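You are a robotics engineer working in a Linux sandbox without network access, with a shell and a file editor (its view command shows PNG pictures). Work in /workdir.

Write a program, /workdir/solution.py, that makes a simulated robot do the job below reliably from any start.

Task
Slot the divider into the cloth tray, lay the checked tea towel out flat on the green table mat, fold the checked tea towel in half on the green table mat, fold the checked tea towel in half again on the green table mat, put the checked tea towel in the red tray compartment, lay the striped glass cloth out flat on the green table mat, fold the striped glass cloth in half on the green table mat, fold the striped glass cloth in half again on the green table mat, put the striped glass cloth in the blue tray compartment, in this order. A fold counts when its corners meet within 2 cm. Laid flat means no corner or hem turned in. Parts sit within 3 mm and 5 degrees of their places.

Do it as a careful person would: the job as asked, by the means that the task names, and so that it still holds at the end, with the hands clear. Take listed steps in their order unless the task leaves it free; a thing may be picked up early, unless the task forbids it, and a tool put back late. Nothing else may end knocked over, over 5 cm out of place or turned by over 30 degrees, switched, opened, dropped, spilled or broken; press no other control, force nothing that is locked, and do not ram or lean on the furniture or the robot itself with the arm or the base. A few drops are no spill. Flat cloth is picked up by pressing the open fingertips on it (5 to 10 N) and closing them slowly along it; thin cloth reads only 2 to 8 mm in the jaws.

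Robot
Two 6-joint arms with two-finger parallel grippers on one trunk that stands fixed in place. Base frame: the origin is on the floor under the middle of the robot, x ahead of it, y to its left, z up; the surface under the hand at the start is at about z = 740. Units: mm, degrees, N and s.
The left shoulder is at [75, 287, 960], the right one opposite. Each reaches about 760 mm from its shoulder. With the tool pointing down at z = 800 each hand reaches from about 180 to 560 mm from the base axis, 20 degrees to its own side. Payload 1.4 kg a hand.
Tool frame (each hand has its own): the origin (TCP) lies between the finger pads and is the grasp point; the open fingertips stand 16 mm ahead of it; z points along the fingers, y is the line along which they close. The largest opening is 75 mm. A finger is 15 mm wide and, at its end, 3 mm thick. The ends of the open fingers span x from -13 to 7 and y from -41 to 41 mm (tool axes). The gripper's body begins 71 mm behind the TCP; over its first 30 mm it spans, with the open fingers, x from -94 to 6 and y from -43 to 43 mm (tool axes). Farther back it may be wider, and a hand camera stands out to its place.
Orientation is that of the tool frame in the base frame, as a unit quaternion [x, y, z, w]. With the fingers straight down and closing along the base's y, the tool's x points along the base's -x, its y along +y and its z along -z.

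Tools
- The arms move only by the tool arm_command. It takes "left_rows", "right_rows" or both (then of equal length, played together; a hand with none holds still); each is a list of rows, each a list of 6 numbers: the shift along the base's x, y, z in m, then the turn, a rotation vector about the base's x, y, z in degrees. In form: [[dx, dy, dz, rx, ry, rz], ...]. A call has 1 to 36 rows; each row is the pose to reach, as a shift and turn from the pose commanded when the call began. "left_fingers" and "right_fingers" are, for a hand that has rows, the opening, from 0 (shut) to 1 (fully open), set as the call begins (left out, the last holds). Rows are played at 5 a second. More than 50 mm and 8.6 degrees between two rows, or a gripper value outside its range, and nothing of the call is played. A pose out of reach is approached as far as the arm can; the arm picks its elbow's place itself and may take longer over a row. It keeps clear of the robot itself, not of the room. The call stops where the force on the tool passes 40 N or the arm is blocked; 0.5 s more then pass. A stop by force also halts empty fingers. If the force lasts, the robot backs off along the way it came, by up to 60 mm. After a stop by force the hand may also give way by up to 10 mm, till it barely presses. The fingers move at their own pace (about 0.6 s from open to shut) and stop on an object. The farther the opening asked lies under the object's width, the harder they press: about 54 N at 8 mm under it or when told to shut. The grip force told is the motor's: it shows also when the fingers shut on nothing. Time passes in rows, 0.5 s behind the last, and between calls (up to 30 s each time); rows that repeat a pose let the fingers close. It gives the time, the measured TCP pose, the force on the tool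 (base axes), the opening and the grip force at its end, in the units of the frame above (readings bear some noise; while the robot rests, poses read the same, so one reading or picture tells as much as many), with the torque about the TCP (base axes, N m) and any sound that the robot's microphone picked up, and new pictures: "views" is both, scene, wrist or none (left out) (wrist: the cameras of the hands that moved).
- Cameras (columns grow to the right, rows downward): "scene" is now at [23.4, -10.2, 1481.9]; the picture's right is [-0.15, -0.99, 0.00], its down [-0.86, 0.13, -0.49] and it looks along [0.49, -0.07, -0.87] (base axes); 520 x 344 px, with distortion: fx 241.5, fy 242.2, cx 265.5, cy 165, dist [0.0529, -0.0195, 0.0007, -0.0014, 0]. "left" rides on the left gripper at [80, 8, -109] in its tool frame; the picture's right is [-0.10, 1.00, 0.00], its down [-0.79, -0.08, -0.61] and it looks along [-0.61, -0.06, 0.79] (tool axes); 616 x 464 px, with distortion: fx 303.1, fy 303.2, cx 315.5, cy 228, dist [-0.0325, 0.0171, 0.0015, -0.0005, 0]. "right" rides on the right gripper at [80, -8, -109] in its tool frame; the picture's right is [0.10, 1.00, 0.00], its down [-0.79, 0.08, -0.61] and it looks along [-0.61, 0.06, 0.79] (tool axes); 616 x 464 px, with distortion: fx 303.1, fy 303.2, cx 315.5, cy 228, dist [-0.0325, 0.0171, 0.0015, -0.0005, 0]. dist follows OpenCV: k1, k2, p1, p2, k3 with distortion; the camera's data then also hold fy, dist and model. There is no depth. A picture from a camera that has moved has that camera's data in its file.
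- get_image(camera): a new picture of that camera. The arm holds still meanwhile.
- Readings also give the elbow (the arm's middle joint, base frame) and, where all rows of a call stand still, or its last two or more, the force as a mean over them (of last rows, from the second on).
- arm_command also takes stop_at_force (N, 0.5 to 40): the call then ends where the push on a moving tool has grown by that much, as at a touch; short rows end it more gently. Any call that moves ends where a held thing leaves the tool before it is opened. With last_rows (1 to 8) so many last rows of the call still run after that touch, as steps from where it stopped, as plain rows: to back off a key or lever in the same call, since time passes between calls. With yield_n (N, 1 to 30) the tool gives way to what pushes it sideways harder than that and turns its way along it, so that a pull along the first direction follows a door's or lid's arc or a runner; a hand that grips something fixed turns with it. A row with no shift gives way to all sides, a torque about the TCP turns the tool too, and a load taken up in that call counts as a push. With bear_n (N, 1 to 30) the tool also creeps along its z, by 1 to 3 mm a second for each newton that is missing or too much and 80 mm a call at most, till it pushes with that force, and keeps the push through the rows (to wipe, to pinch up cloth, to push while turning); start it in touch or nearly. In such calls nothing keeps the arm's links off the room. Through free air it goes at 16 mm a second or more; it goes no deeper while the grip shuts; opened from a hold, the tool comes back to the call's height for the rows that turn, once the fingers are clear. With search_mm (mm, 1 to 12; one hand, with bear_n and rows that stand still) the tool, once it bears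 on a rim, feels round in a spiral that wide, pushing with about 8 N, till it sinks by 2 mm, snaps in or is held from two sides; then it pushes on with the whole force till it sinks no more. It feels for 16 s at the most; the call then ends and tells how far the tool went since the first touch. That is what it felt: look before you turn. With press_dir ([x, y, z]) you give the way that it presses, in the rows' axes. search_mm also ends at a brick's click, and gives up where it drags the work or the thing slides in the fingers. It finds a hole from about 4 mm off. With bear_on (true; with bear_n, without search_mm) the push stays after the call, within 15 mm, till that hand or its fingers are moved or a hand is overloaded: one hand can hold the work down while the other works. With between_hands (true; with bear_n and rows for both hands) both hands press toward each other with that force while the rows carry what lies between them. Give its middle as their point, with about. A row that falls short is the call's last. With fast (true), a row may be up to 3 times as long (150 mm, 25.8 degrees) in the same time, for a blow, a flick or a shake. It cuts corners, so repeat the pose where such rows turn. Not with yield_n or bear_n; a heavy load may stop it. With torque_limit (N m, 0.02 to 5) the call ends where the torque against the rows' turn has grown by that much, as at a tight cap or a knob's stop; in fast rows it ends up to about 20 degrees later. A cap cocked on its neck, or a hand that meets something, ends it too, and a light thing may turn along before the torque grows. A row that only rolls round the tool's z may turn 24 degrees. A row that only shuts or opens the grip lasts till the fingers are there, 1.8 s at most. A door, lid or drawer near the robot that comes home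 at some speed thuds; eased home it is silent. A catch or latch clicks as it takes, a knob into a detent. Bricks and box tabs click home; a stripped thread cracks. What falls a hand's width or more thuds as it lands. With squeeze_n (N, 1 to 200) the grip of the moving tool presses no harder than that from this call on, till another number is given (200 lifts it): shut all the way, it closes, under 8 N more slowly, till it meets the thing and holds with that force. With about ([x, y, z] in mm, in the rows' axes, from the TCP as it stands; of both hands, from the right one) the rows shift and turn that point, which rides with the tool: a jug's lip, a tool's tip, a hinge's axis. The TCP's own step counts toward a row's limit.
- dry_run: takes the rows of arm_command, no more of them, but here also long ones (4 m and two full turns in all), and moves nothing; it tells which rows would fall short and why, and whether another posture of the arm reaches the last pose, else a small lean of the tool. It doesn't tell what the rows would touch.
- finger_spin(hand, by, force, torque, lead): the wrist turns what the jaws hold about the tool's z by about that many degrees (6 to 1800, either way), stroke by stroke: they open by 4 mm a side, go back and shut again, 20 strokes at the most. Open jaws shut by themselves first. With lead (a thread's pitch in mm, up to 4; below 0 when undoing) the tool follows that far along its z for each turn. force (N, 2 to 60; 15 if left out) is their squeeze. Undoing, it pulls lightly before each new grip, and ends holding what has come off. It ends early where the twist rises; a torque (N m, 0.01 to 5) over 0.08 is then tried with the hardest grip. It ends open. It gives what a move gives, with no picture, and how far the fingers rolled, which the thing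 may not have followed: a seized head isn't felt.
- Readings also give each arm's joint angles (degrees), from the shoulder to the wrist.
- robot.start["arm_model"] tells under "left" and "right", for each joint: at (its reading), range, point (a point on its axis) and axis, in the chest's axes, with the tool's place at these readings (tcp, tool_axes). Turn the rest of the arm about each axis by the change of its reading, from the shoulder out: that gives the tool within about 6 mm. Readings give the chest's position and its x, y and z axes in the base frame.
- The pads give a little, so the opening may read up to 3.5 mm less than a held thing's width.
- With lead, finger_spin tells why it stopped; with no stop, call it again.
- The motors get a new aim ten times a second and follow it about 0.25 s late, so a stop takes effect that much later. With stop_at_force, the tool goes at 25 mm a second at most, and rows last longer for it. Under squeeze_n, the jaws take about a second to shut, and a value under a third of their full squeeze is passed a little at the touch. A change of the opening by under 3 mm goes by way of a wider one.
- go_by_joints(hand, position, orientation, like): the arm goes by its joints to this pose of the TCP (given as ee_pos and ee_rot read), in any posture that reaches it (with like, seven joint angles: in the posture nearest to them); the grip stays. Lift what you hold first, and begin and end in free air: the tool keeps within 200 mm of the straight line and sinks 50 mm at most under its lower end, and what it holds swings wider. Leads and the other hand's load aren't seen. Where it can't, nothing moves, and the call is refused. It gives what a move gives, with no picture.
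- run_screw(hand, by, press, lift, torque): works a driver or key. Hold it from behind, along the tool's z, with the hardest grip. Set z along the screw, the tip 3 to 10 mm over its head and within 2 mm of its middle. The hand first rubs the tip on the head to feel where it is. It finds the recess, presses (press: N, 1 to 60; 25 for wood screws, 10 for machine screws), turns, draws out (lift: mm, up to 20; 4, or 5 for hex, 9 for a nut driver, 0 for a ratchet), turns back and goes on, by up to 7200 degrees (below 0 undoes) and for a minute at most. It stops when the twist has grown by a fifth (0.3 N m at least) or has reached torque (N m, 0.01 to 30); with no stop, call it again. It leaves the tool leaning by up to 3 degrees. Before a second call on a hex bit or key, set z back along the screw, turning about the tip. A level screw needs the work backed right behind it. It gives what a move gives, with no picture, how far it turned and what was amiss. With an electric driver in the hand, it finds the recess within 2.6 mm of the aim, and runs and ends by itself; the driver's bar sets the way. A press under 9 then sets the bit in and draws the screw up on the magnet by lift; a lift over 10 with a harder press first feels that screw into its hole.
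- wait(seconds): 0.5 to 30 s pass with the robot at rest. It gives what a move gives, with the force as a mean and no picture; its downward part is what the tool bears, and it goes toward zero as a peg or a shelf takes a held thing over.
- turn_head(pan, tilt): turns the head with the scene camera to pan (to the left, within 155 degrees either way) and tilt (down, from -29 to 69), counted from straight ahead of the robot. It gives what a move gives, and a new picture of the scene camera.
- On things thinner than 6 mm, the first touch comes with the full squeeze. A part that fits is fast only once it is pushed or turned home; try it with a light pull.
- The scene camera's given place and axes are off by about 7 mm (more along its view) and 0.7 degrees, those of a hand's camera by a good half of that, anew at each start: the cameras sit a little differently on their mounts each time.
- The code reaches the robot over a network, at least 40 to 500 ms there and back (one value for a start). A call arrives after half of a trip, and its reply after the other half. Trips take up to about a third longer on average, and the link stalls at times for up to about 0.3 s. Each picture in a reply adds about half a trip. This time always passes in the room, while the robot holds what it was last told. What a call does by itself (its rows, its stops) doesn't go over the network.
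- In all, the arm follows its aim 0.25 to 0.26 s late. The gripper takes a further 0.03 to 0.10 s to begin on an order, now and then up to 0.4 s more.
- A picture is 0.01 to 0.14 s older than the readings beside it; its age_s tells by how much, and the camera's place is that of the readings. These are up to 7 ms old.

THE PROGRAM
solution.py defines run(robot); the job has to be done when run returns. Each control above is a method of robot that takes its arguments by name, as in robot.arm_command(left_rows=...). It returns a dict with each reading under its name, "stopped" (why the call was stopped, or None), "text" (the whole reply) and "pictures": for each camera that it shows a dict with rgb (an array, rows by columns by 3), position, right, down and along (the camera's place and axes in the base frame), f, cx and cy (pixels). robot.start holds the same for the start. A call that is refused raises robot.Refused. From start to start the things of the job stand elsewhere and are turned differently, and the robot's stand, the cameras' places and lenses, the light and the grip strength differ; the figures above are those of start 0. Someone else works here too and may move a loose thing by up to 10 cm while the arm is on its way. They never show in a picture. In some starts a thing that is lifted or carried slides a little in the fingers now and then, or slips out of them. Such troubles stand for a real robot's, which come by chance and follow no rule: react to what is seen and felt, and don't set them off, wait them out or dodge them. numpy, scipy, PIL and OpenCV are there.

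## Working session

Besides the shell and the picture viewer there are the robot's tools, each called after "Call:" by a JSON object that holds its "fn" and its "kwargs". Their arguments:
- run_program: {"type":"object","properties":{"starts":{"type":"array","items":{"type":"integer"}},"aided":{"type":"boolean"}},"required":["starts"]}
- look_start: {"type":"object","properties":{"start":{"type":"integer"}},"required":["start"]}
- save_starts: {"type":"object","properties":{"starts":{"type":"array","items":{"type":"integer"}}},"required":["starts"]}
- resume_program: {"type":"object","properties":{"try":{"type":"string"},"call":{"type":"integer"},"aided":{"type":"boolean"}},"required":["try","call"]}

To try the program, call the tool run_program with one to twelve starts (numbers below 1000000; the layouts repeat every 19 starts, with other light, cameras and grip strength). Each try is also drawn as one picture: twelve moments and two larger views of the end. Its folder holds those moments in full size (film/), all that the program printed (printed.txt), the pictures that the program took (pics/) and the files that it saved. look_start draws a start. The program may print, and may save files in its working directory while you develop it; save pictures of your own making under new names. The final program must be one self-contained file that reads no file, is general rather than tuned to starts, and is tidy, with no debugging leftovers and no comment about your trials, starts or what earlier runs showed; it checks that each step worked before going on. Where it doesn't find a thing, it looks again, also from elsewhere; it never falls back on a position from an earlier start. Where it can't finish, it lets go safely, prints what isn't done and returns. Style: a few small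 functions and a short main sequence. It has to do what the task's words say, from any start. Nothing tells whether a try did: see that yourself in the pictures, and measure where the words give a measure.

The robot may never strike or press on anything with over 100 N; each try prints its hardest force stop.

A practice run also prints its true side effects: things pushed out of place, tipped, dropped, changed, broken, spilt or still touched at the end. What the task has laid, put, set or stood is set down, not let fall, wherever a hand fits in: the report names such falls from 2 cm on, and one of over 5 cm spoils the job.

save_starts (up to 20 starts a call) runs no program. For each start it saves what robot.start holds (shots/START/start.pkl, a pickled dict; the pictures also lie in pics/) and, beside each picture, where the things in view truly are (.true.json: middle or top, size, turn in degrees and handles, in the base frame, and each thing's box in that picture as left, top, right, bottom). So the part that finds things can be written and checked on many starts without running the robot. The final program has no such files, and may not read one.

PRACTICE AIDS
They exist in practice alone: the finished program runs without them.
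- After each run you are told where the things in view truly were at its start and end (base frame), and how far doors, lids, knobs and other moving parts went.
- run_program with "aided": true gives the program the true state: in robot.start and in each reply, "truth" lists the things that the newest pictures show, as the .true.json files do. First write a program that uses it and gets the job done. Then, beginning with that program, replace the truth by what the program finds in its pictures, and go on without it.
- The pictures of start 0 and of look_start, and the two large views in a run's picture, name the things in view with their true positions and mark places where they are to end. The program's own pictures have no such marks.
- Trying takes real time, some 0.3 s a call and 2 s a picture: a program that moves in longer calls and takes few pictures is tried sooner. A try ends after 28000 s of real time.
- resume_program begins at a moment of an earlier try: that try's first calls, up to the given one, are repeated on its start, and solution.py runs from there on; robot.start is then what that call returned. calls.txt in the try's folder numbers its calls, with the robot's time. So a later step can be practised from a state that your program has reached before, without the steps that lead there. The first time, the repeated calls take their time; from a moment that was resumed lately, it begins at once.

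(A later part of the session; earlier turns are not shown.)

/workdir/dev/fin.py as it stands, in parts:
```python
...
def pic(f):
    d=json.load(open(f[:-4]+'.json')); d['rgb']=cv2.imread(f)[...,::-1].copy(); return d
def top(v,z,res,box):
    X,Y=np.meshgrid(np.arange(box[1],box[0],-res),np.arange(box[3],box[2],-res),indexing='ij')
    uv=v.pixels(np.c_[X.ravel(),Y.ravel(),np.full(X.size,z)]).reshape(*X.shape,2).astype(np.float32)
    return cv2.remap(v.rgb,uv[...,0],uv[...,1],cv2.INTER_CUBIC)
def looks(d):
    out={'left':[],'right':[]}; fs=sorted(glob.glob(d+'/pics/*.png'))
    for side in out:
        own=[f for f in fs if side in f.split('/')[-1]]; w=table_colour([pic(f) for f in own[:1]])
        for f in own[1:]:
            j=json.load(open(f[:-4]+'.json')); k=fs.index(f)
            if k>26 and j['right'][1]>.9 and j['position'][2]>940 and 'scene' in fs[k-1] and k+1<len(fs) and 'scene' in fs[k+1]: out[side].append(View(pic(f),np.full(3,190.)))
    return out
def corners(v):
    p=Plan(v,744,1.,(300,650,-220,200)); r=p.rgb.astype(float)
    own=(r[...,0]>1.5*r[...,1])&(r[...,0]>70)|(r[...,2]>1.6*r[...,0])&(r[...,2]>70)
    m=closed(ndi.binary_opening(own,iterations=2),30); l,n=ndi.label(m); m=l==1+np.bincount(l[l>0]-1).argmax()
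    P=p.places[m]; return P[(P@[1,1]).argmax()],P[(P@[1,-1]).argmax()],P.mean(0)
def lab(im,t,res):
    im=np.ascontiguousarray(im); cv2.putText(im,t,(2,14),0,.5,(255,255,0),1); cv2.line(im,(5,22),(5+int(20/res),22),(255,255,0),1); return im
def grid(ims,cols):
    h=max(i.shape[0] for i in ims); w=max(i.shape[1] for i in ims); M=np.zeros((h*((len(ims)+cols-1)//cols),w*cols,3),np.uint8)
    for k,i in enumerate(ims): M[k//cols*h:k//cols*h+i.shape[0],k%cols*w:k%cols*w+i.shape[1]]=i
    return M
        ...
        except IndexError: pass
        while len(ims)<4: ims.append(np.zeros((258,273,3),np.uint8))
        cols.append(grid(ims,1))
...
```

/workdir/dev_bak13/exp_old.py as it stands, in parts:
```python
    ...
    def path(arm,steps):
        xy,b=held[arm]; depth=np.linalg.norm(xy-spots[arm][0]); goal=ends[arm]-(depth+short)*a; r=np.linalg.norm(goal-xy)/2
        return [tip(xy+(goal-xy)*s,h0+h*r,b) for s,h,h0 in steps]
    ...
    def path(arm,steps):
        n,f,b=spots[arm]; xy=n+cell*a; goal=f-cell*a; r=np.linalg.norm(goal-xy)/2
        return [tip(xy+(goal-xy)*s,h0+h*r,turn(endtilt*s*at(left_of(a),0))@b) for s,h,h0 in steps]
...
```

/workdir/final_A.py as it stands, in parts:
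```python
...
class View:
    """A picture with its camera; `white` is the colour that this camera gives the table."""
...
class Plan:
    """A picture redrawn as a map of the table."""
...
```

View /workdir/v.png

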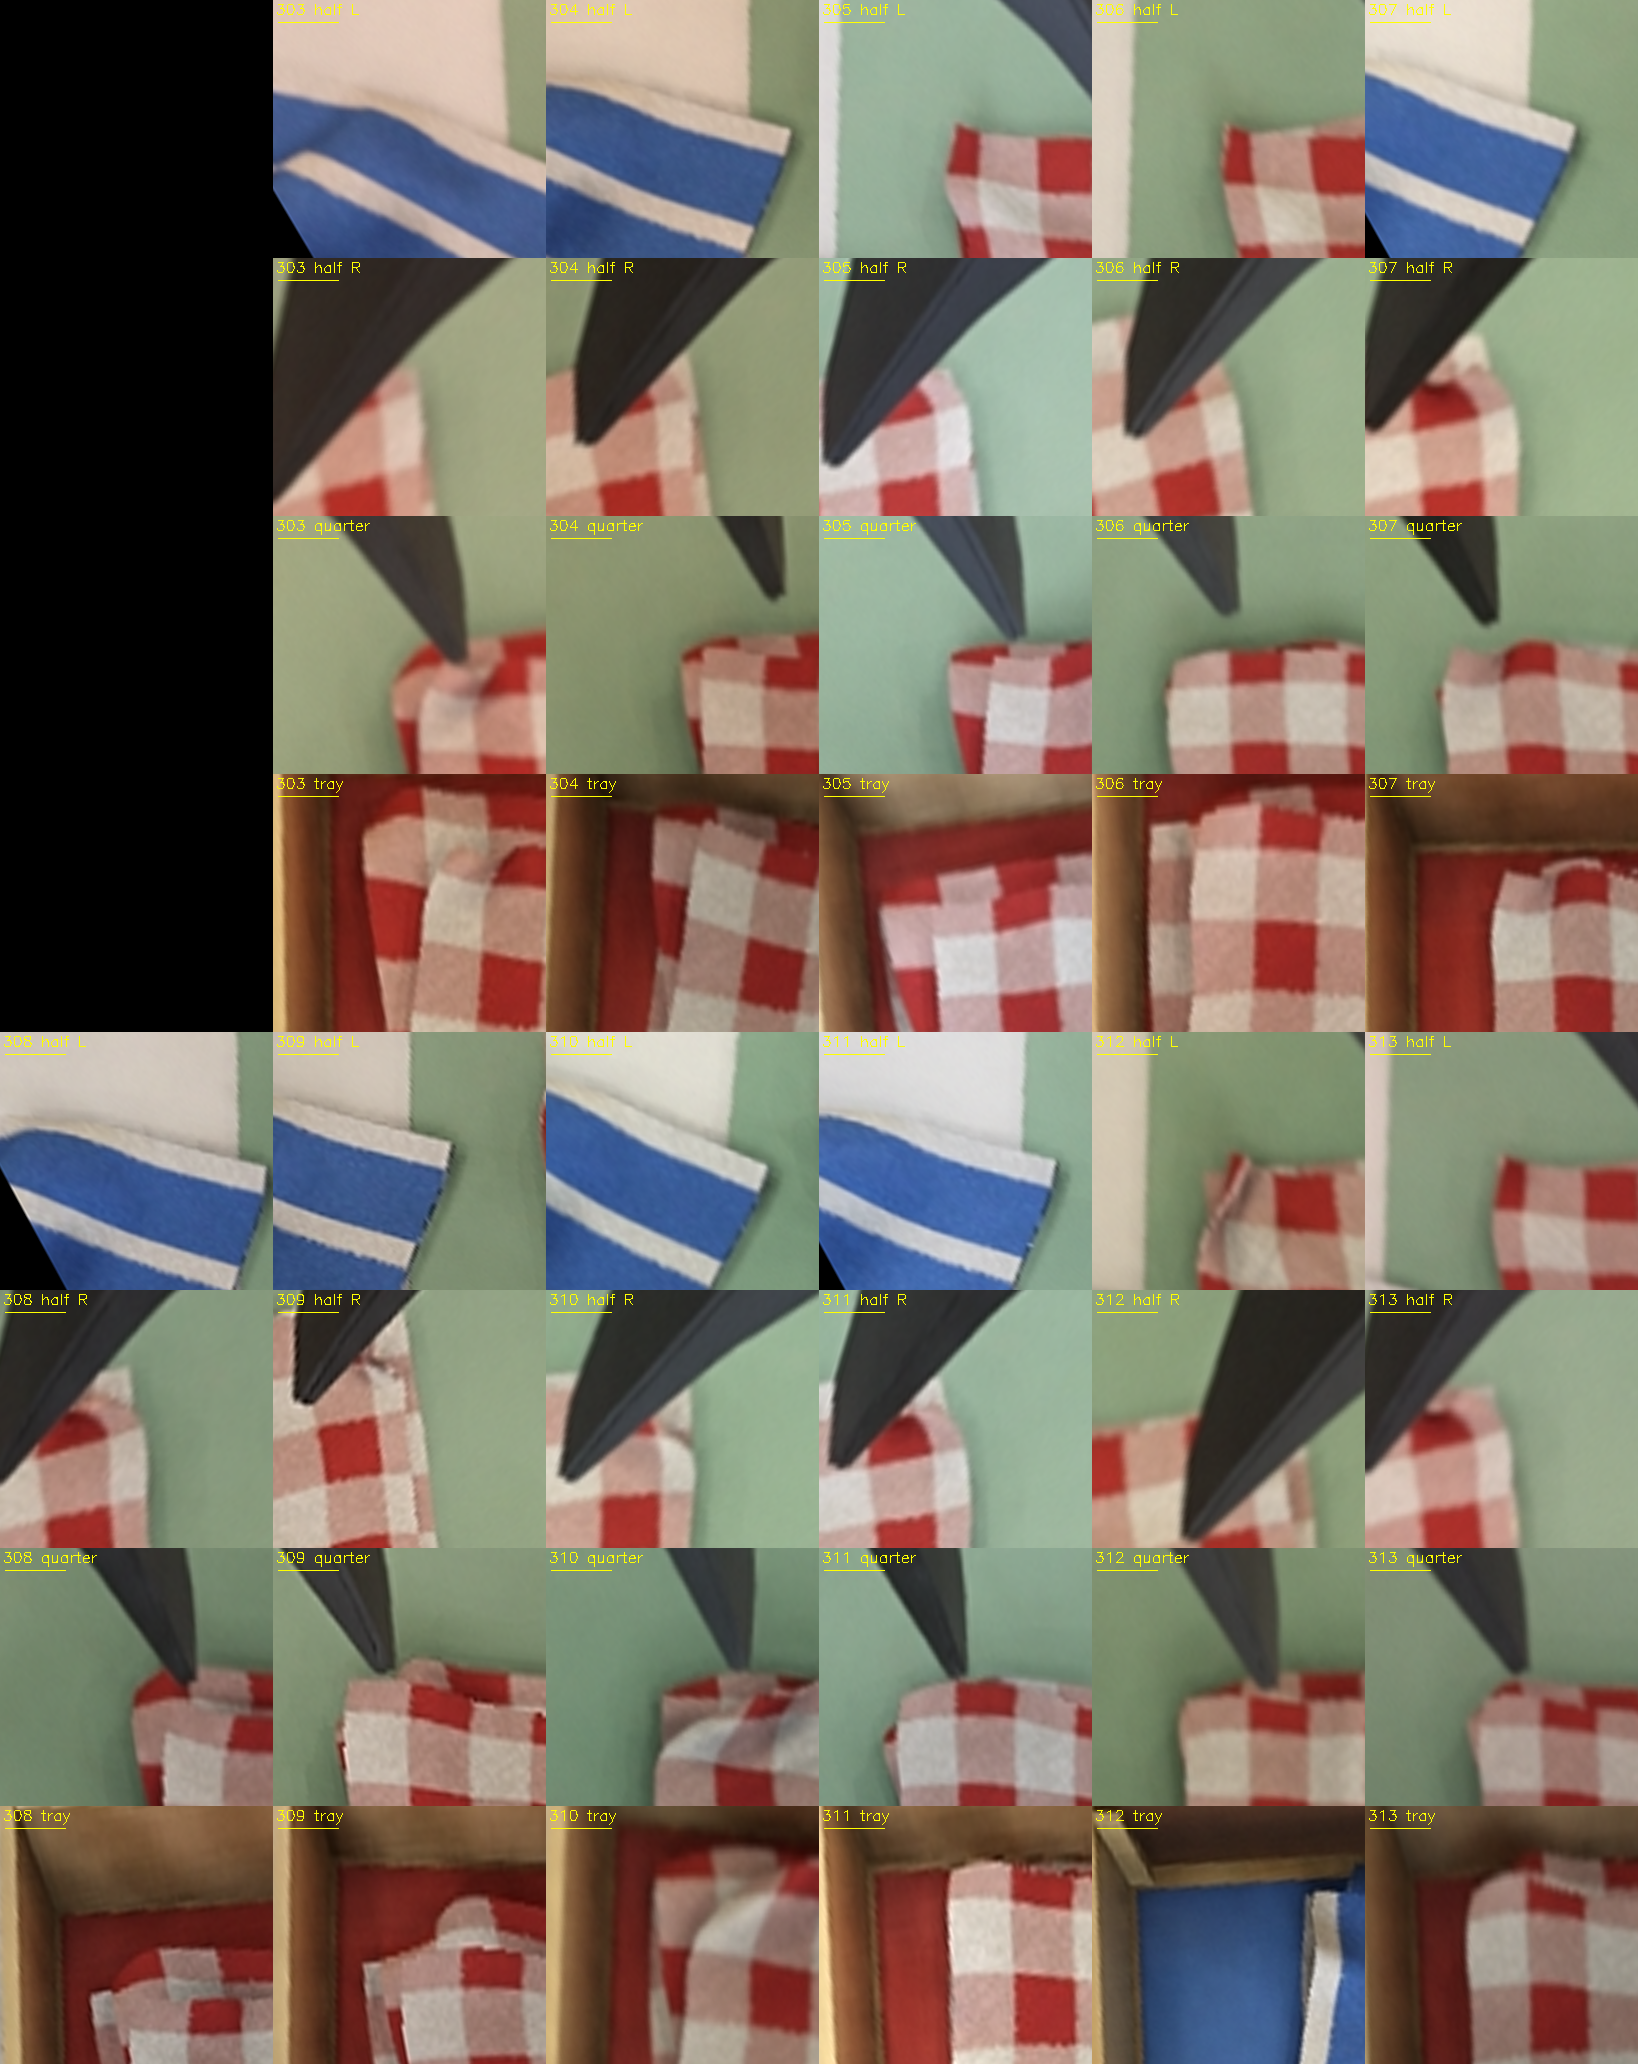

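```bash
cd /workdir && cat > /tmp/s1.py <<'EOF'
import sys; sys.path.insert(0,'/workdir/dev')
from fin import *
d=glob.glob(f'/workdir/runs/{sys.argv[1]}_start{sys.argv[2]}')[0]; ims=[]
for f in sorted(glob.glob(d+'/pics/*_scene.png'))[int(sys.argv[3]):int(sys.argv[4])]:
    ims.append(lab(top(View(pic(f),np.full(3,170.)),741,2.6,(220,780,-300,480)),f.split('/')[-1][:3],2.6))
cv2.imwrite('/workdir/v.png',grid(ims,6)[...,::-1])
EOF
python3 /tmp/s1.py 092 302 3 60; cp v.png v302.png; sed -i "s/own=(r\[...,0\]>1.5\*r\[...,1\])&(r\[...,0\]>70)|(r\[...,2\]>1.6\*r\[...,0\])&(r\[...,2\]>70)/own=(r[...,0]>1.5*r[...,1])\&(r[...,0]>70) if sys.argv[2]=='0' else (r[...,2]>1.6*r[...,0])\&(r[...,2]>70)/; s/res=.33/res=.4/; s/(258,273,3)/(213,225,3)/; s/\[2\]>940/[2]>920/" dev/fin.py; python3 dev/fin.py 092 1
```

```text
302 0 0; 303 4 2; 304 4 2; 305 4 2; 306 4 2; 307 4 2; 308 4 2; 309 4 2; 310 4 2; 311 4 2; 312 4 2; 313 4 2; 
```

View /workdir/v302.png

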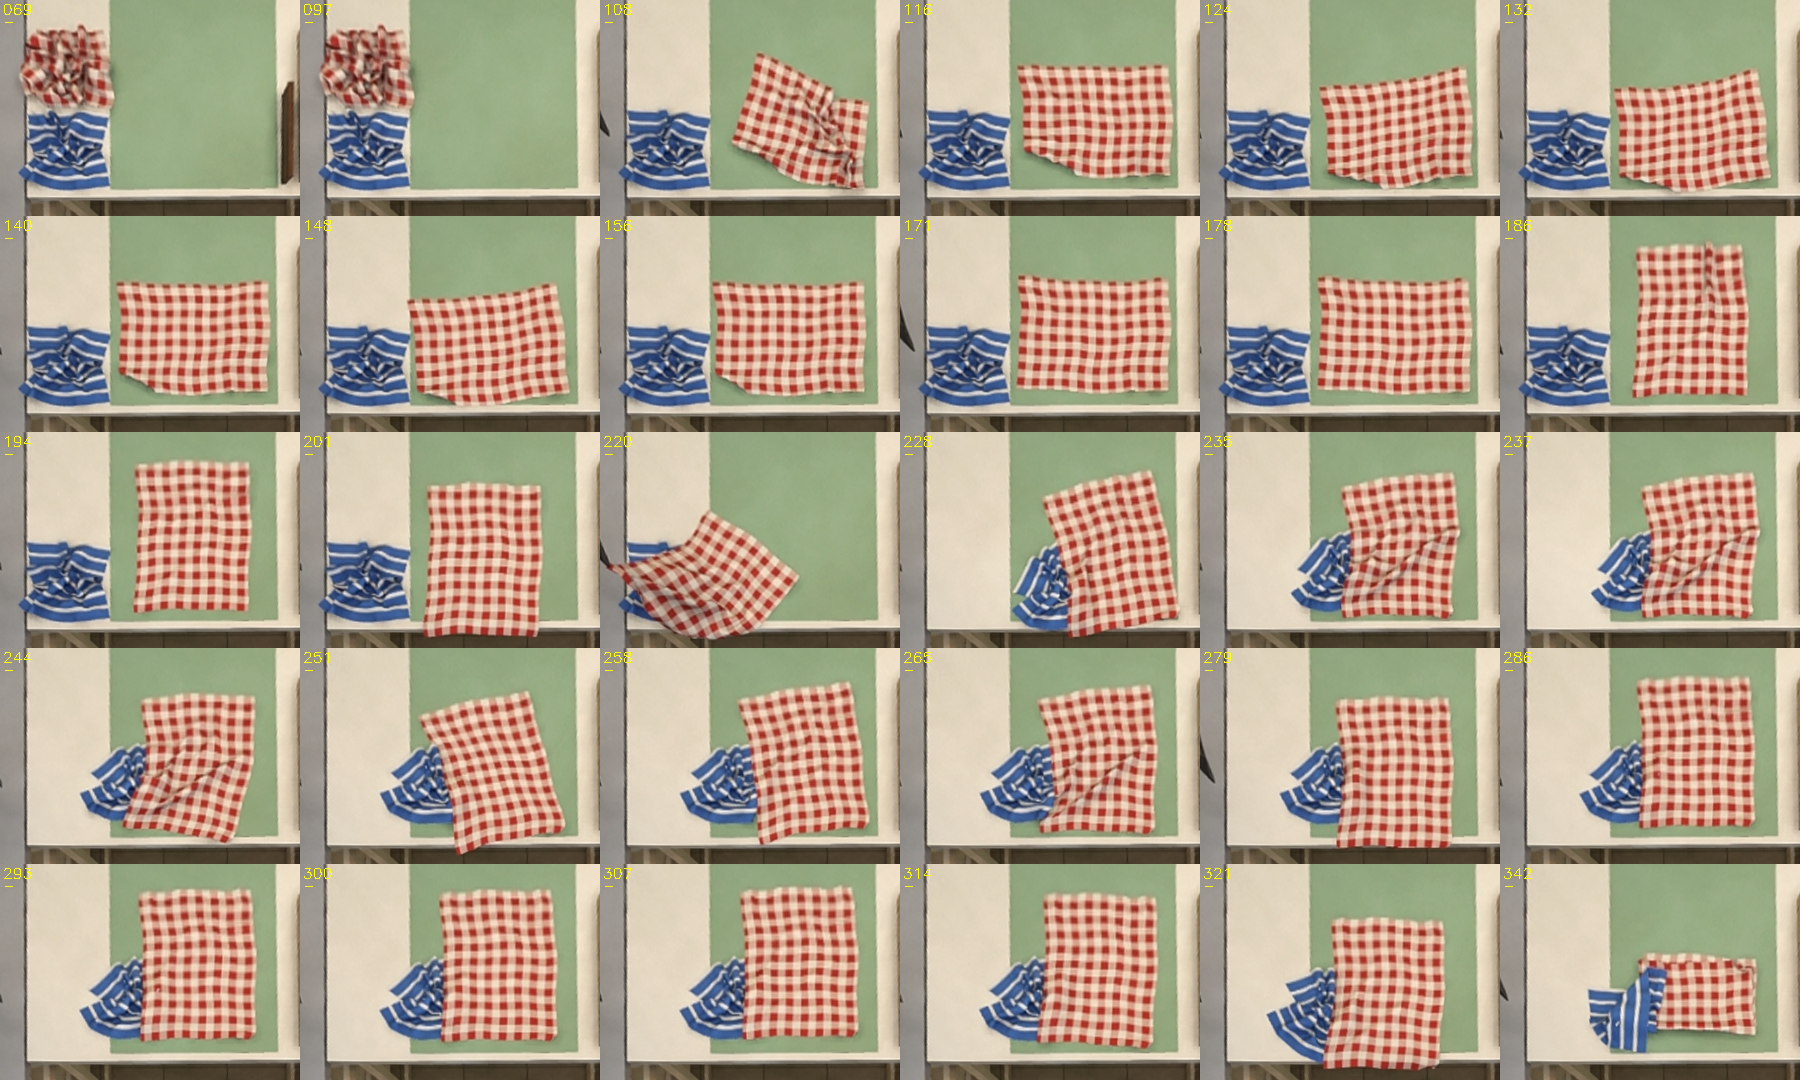

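View /workdir/v.png

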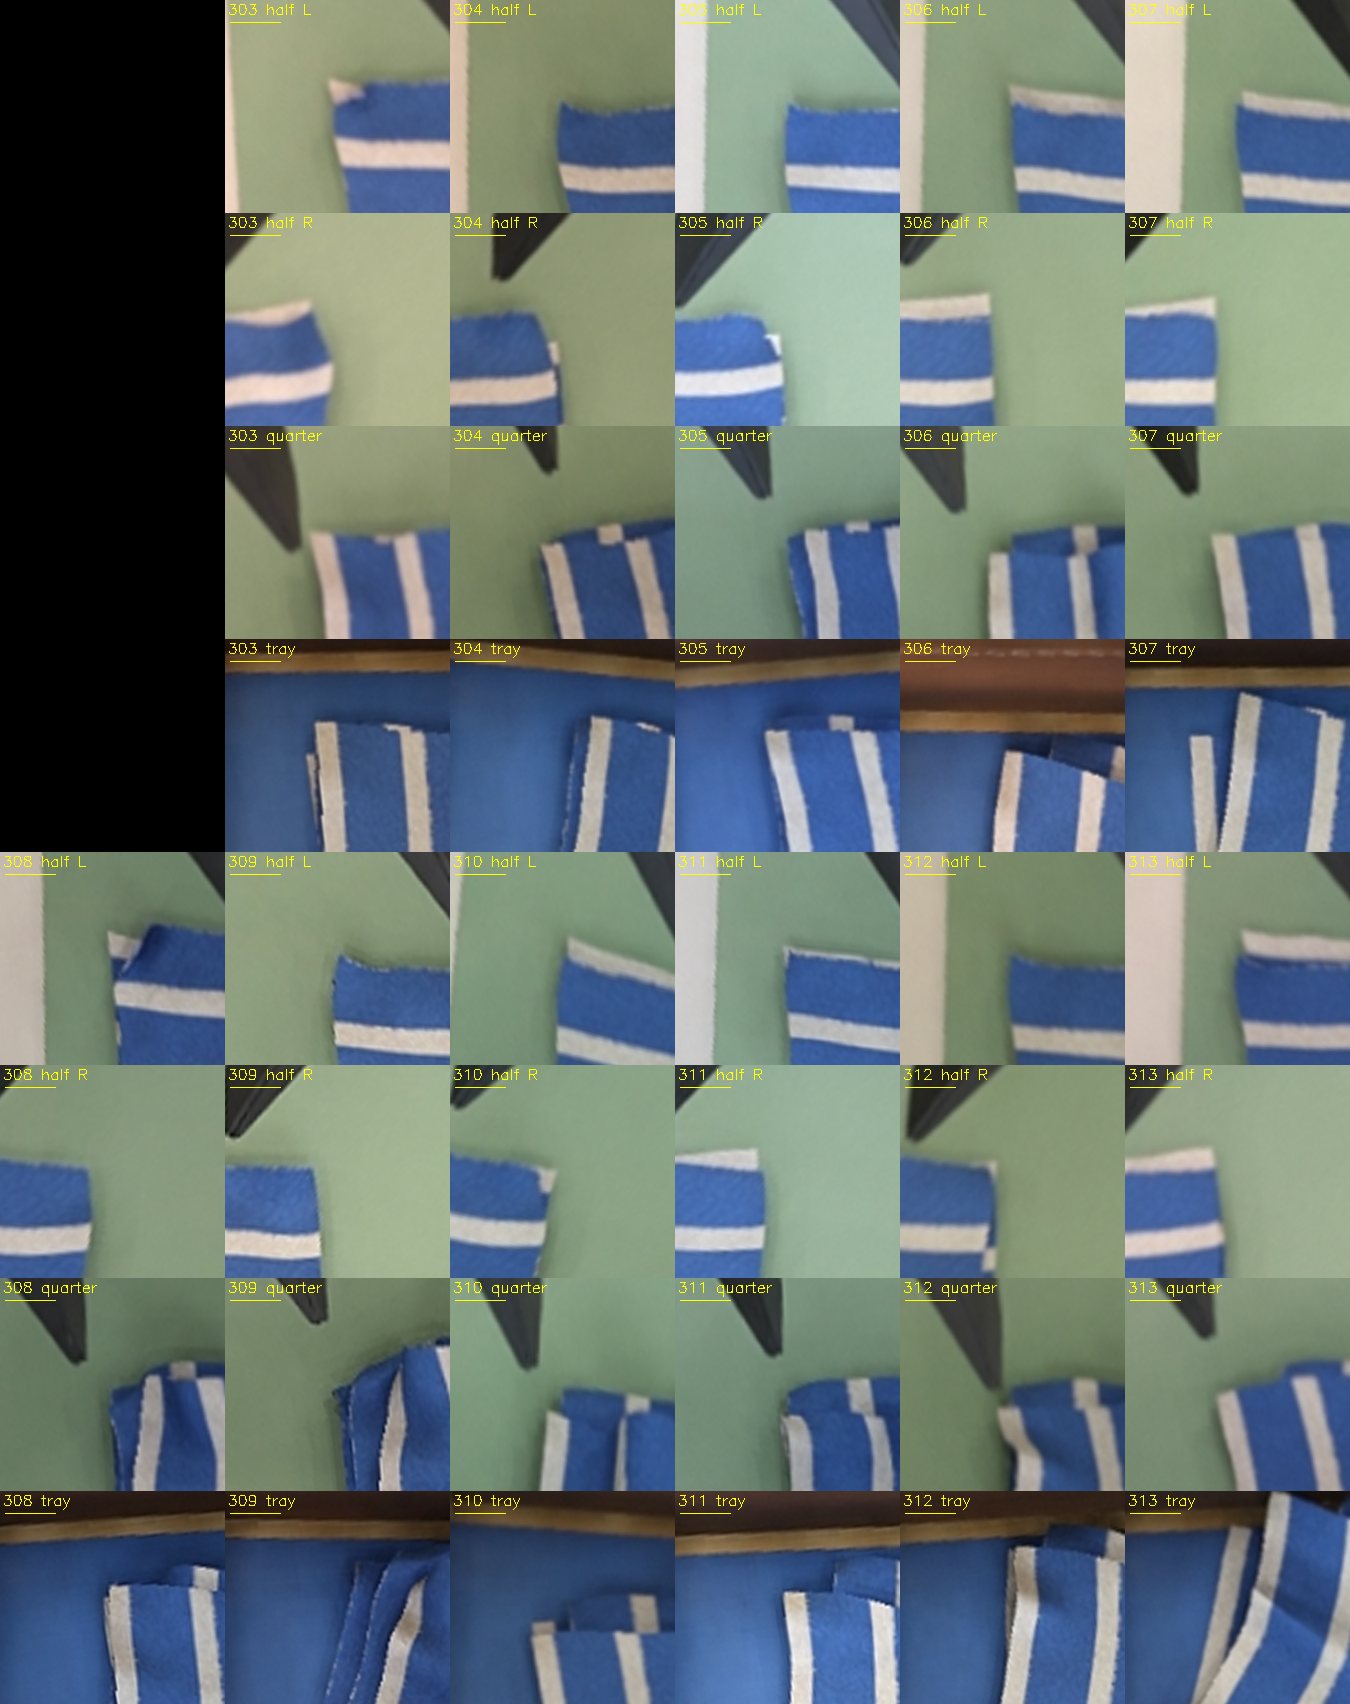

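```bash
cd /workdir && ls runs/092_start302/pics | grep png | sed -n 38,50p | tr '\n' ' '; sed -n 183,212p runs/092_start302/calls.txt | tr '\n' ';'; ls runs/092_start302/film; cat > /tmp/s2.py <<'EOF'
import sys; sys.path.insert(0,'/workdir/dev'); sys.argv=['','092','0']
from fin import *
ims=[]; im2=[]; im3=[]
for d in sorted(glob.glob('/workdir/runs/092_*'))[1:]:
    v=looks(d)['left'][0]; c=corners(v)[0].round(); ims.append(lab(top(v,744,.5,(c[0]-45,c[0]+30,c[1]-40,c[1]+35)),d[-3:],.5))
    fs=sorted(glob.glob(d+'/pics/*.png')); L=[f for k,f in enumerate(fs[:-1]) if k>26 and 'left' in f[-9:] and 'right' in fs[k+1][-10:]]
    im2.append(pic(L[1])['rgb'][130:290,240:390]); im3.append(pic(L[3])['rgb'][130:290,240:390])
a=cv2.resize(pic('/workdir/runs/092_start302/pics/220_scene.png')['rgb'][60:260,0:300],None,fx=2.6,fy=2.6,interpolation=cv2.INTER_CUBIC)
b=cv2.resize(pic('/workdir/runs/092_start302/pics/201_scene.png')['rgb'][60:260,100:400],None,fx=2.6,fy=2.6,interpolation=cv2.INTER_CUBIC)
rows=[grid(ims,11),grid(im2,11),grid(im3,11),np.hstack([a,b])]; W=max(r.shape[1] for r in rows)
cv2.imwrite('/workdir/v.png',np.vstack([np.pad(r,((0,0),(0,W-r.shape[1]),(0,0))) for r in rows])[...,::-1])
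EOF
python3 /tmp/s2.py
```

```text
186_scene.png 194_scene.png 201_scene.png 220_scene.png 228_scene.png 235_scene.png 237_scene.png 244_scene.png 251_scene.png 258_scene.png 265_scene.png 279_scene.png 286_scene.png 183 333.6 s arm_command;184 336.1 s arm_command;185 337.6 s arm_command;186 340.2 s arm_command;187 341.3 s arm_command;188 346.5 s arm_command;189 346.7 s get_image;190 351.4 s arm_command;191 352.7 s arm_command;192 354.8 s arm_command;193 361.6 s arm_command;194 363.1 s arm_command;195 366.5 s arm_command;196 366.7 s get_image;197 370.1 s arm_command;198 371.4 s arm_command;199 372.9 s arm_command;200 375.9 s arm_command;201 377.4 s arm_command;202 380.4 s arm_command;203 380.6 s get_image;204 383.1 s arm_command;205 383.3 s get_image;206 387.3 s arm_command;207 388.6 s arm_command;208 390.0 s arm_command;209 392.1 s arm_command;210 393.4 s arm_command;211 396.6 s arm_command;212 396.9 s get_image;00_0s.png
01_45s.png
02_78s.png
03_134s.png
04_190s.png
05_252s.png
06_313s.png
07_381s.png
08_428s.png
09_491s.png
10_543s.png
11_605s.png
```

View /workdir/v.png

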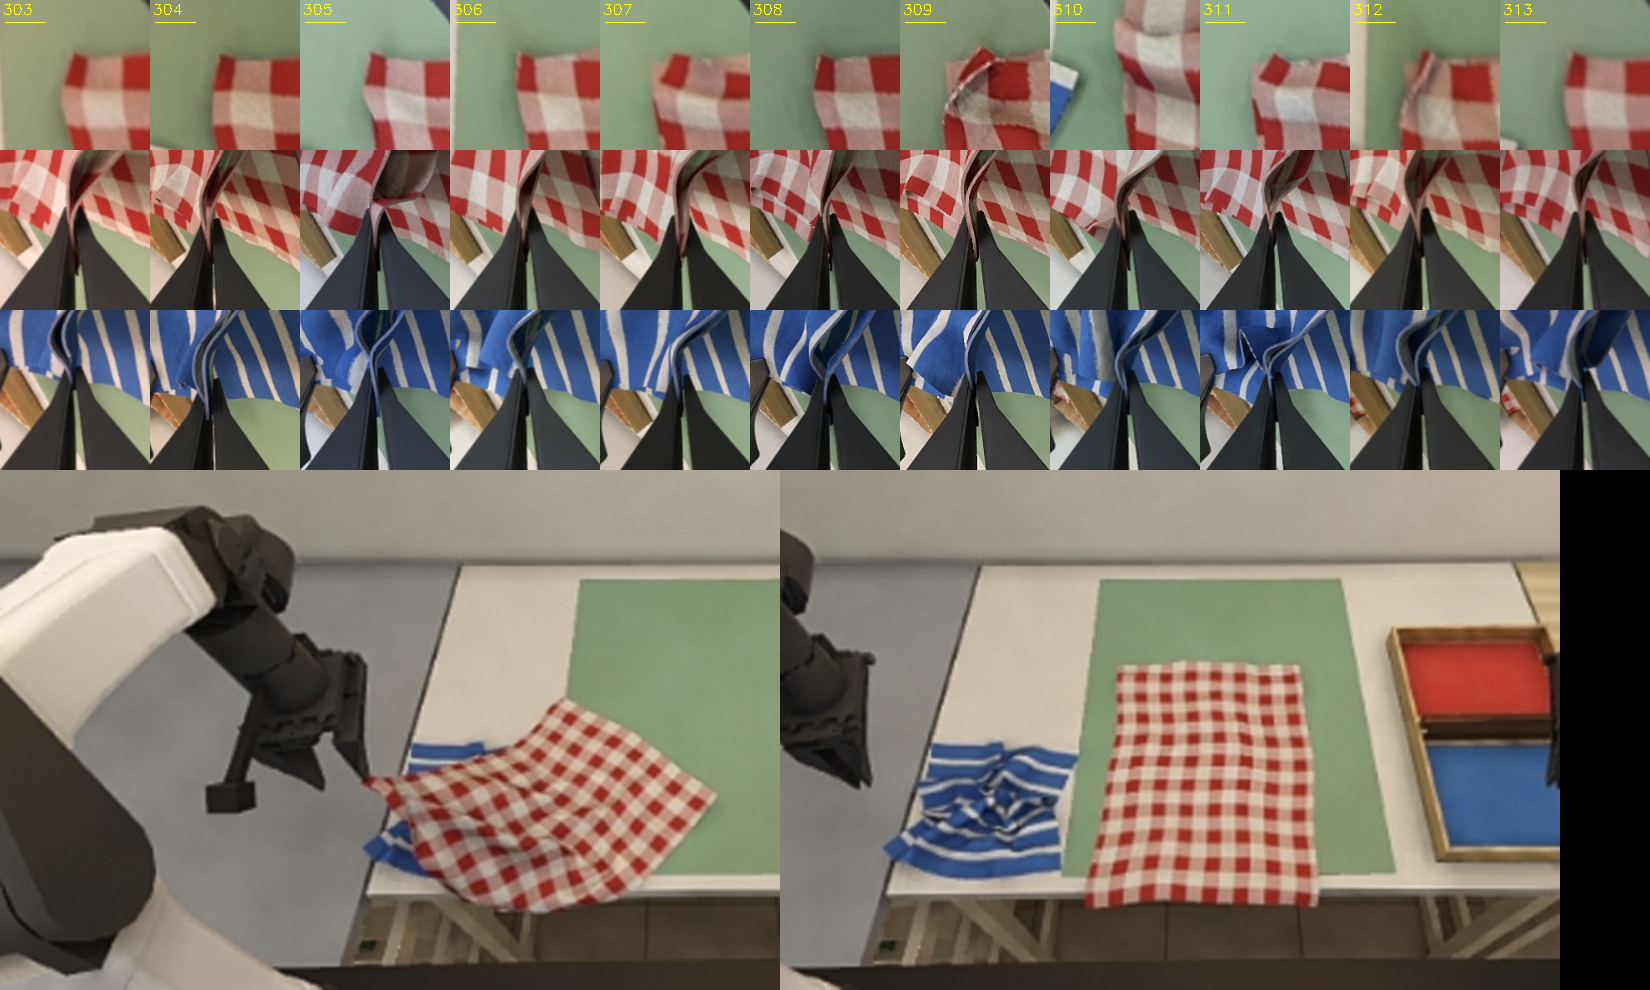

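```bash
cd /workdir && cat > dev/fin2.py <<'EOF'
import sys; sys.path.insert(0,'/workdir/dev'); run=sys.argv[1]; more=sys.argv[2:]; sys.argv=['',run,'0']
from fin import *
ims=[]; big=[]
for d in sorted(glob.glob(f'/workdir/runs/{run}_*')):
    fs=sorted(glob.glob(d+'/pics/*.png')); L=[f for k,f in enumerate(fs[:-1]) if k>26 and 'left' in f[-9:] and 'right' in fs[k+1][-10:]]
    if len(L)<2: continue
    v=View(pic(L[1]),np.full(3,180.)); p=Plan(v,743,1.,(470,600,20,140)); r=p.rgb.astype(float)
    P=p.places[ndi.binary_opening((r[...,0]>1.12*r[...,1]),iterations=2)]; c=P[(P@[1,1]).argmax()].round()
    ims.append(lab(top(v,743,.35,(c[0]-50,c[0]+25,c[1]-60,c[1]+30)),d[-3:],.35))
    if d[-3:] in more:
        for v in looks(d)['left'][:2]:
            c=corners(v)[2].round(); big.append(lab(top(v,744,.9,(c[0]-125,c[0]+135,c[1]-175,c[1]+175)),d[-3:],.9))
rows=[grid(ims,6)]+([grid(big,4)] if big else []); W=max(r.shape[1] for r in rows)
cv2.imwrite('/workdir/v.png',np.vstack([np.pad(r,((0,0),(0,W-r.shape[1]),(0,0))) for r in rows])[...,::-1])
EOF
python3 dev/fin2.py 092 303 309 310 312
```

```text
Traceback (most recent call last):
  File "/workdir/dev/fin2.py", line 13, in <module>
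    rows=[grid(ims,6)]+([grid(big,4)] if big else []); W=max(r.shape[1] for r in rows)
          ~~~~^^^^^^^
  File "/workdir/dev/fin.py", line 26, in grid
    h=max(i.shape[0] for i in ims); w=max(i.shape[1] for i in ims); M=np.zeros((h*((len(ims)+cols-1)//cols),w*cols,3),np.uint8)
ValueError: max() iterable argument is empty
```

View /workdir/v.png

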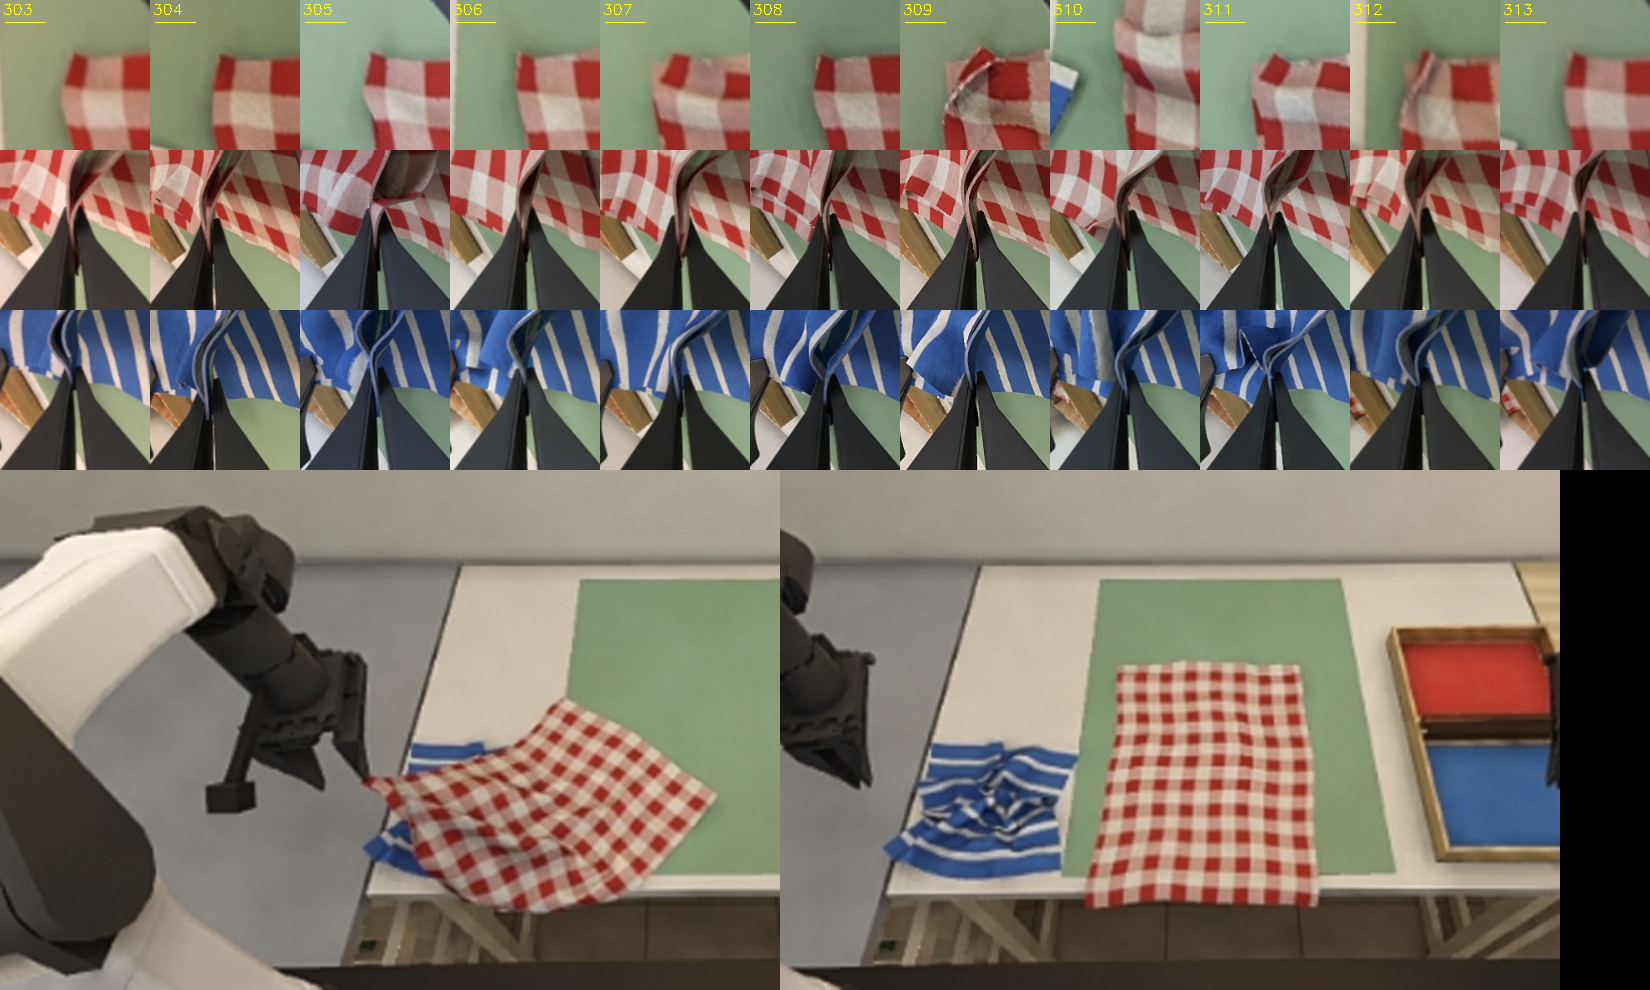

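```bash
cd /workdir && sed -i 's/run=sys.argv\[1\]/RN=sys.argv[1]/; s/,run,/,RN,/; s/{run}/{RN}/' dev/fin2.py && python3 dev/fin2.py 092 303 309 310 312
```

```text
(no output)
```

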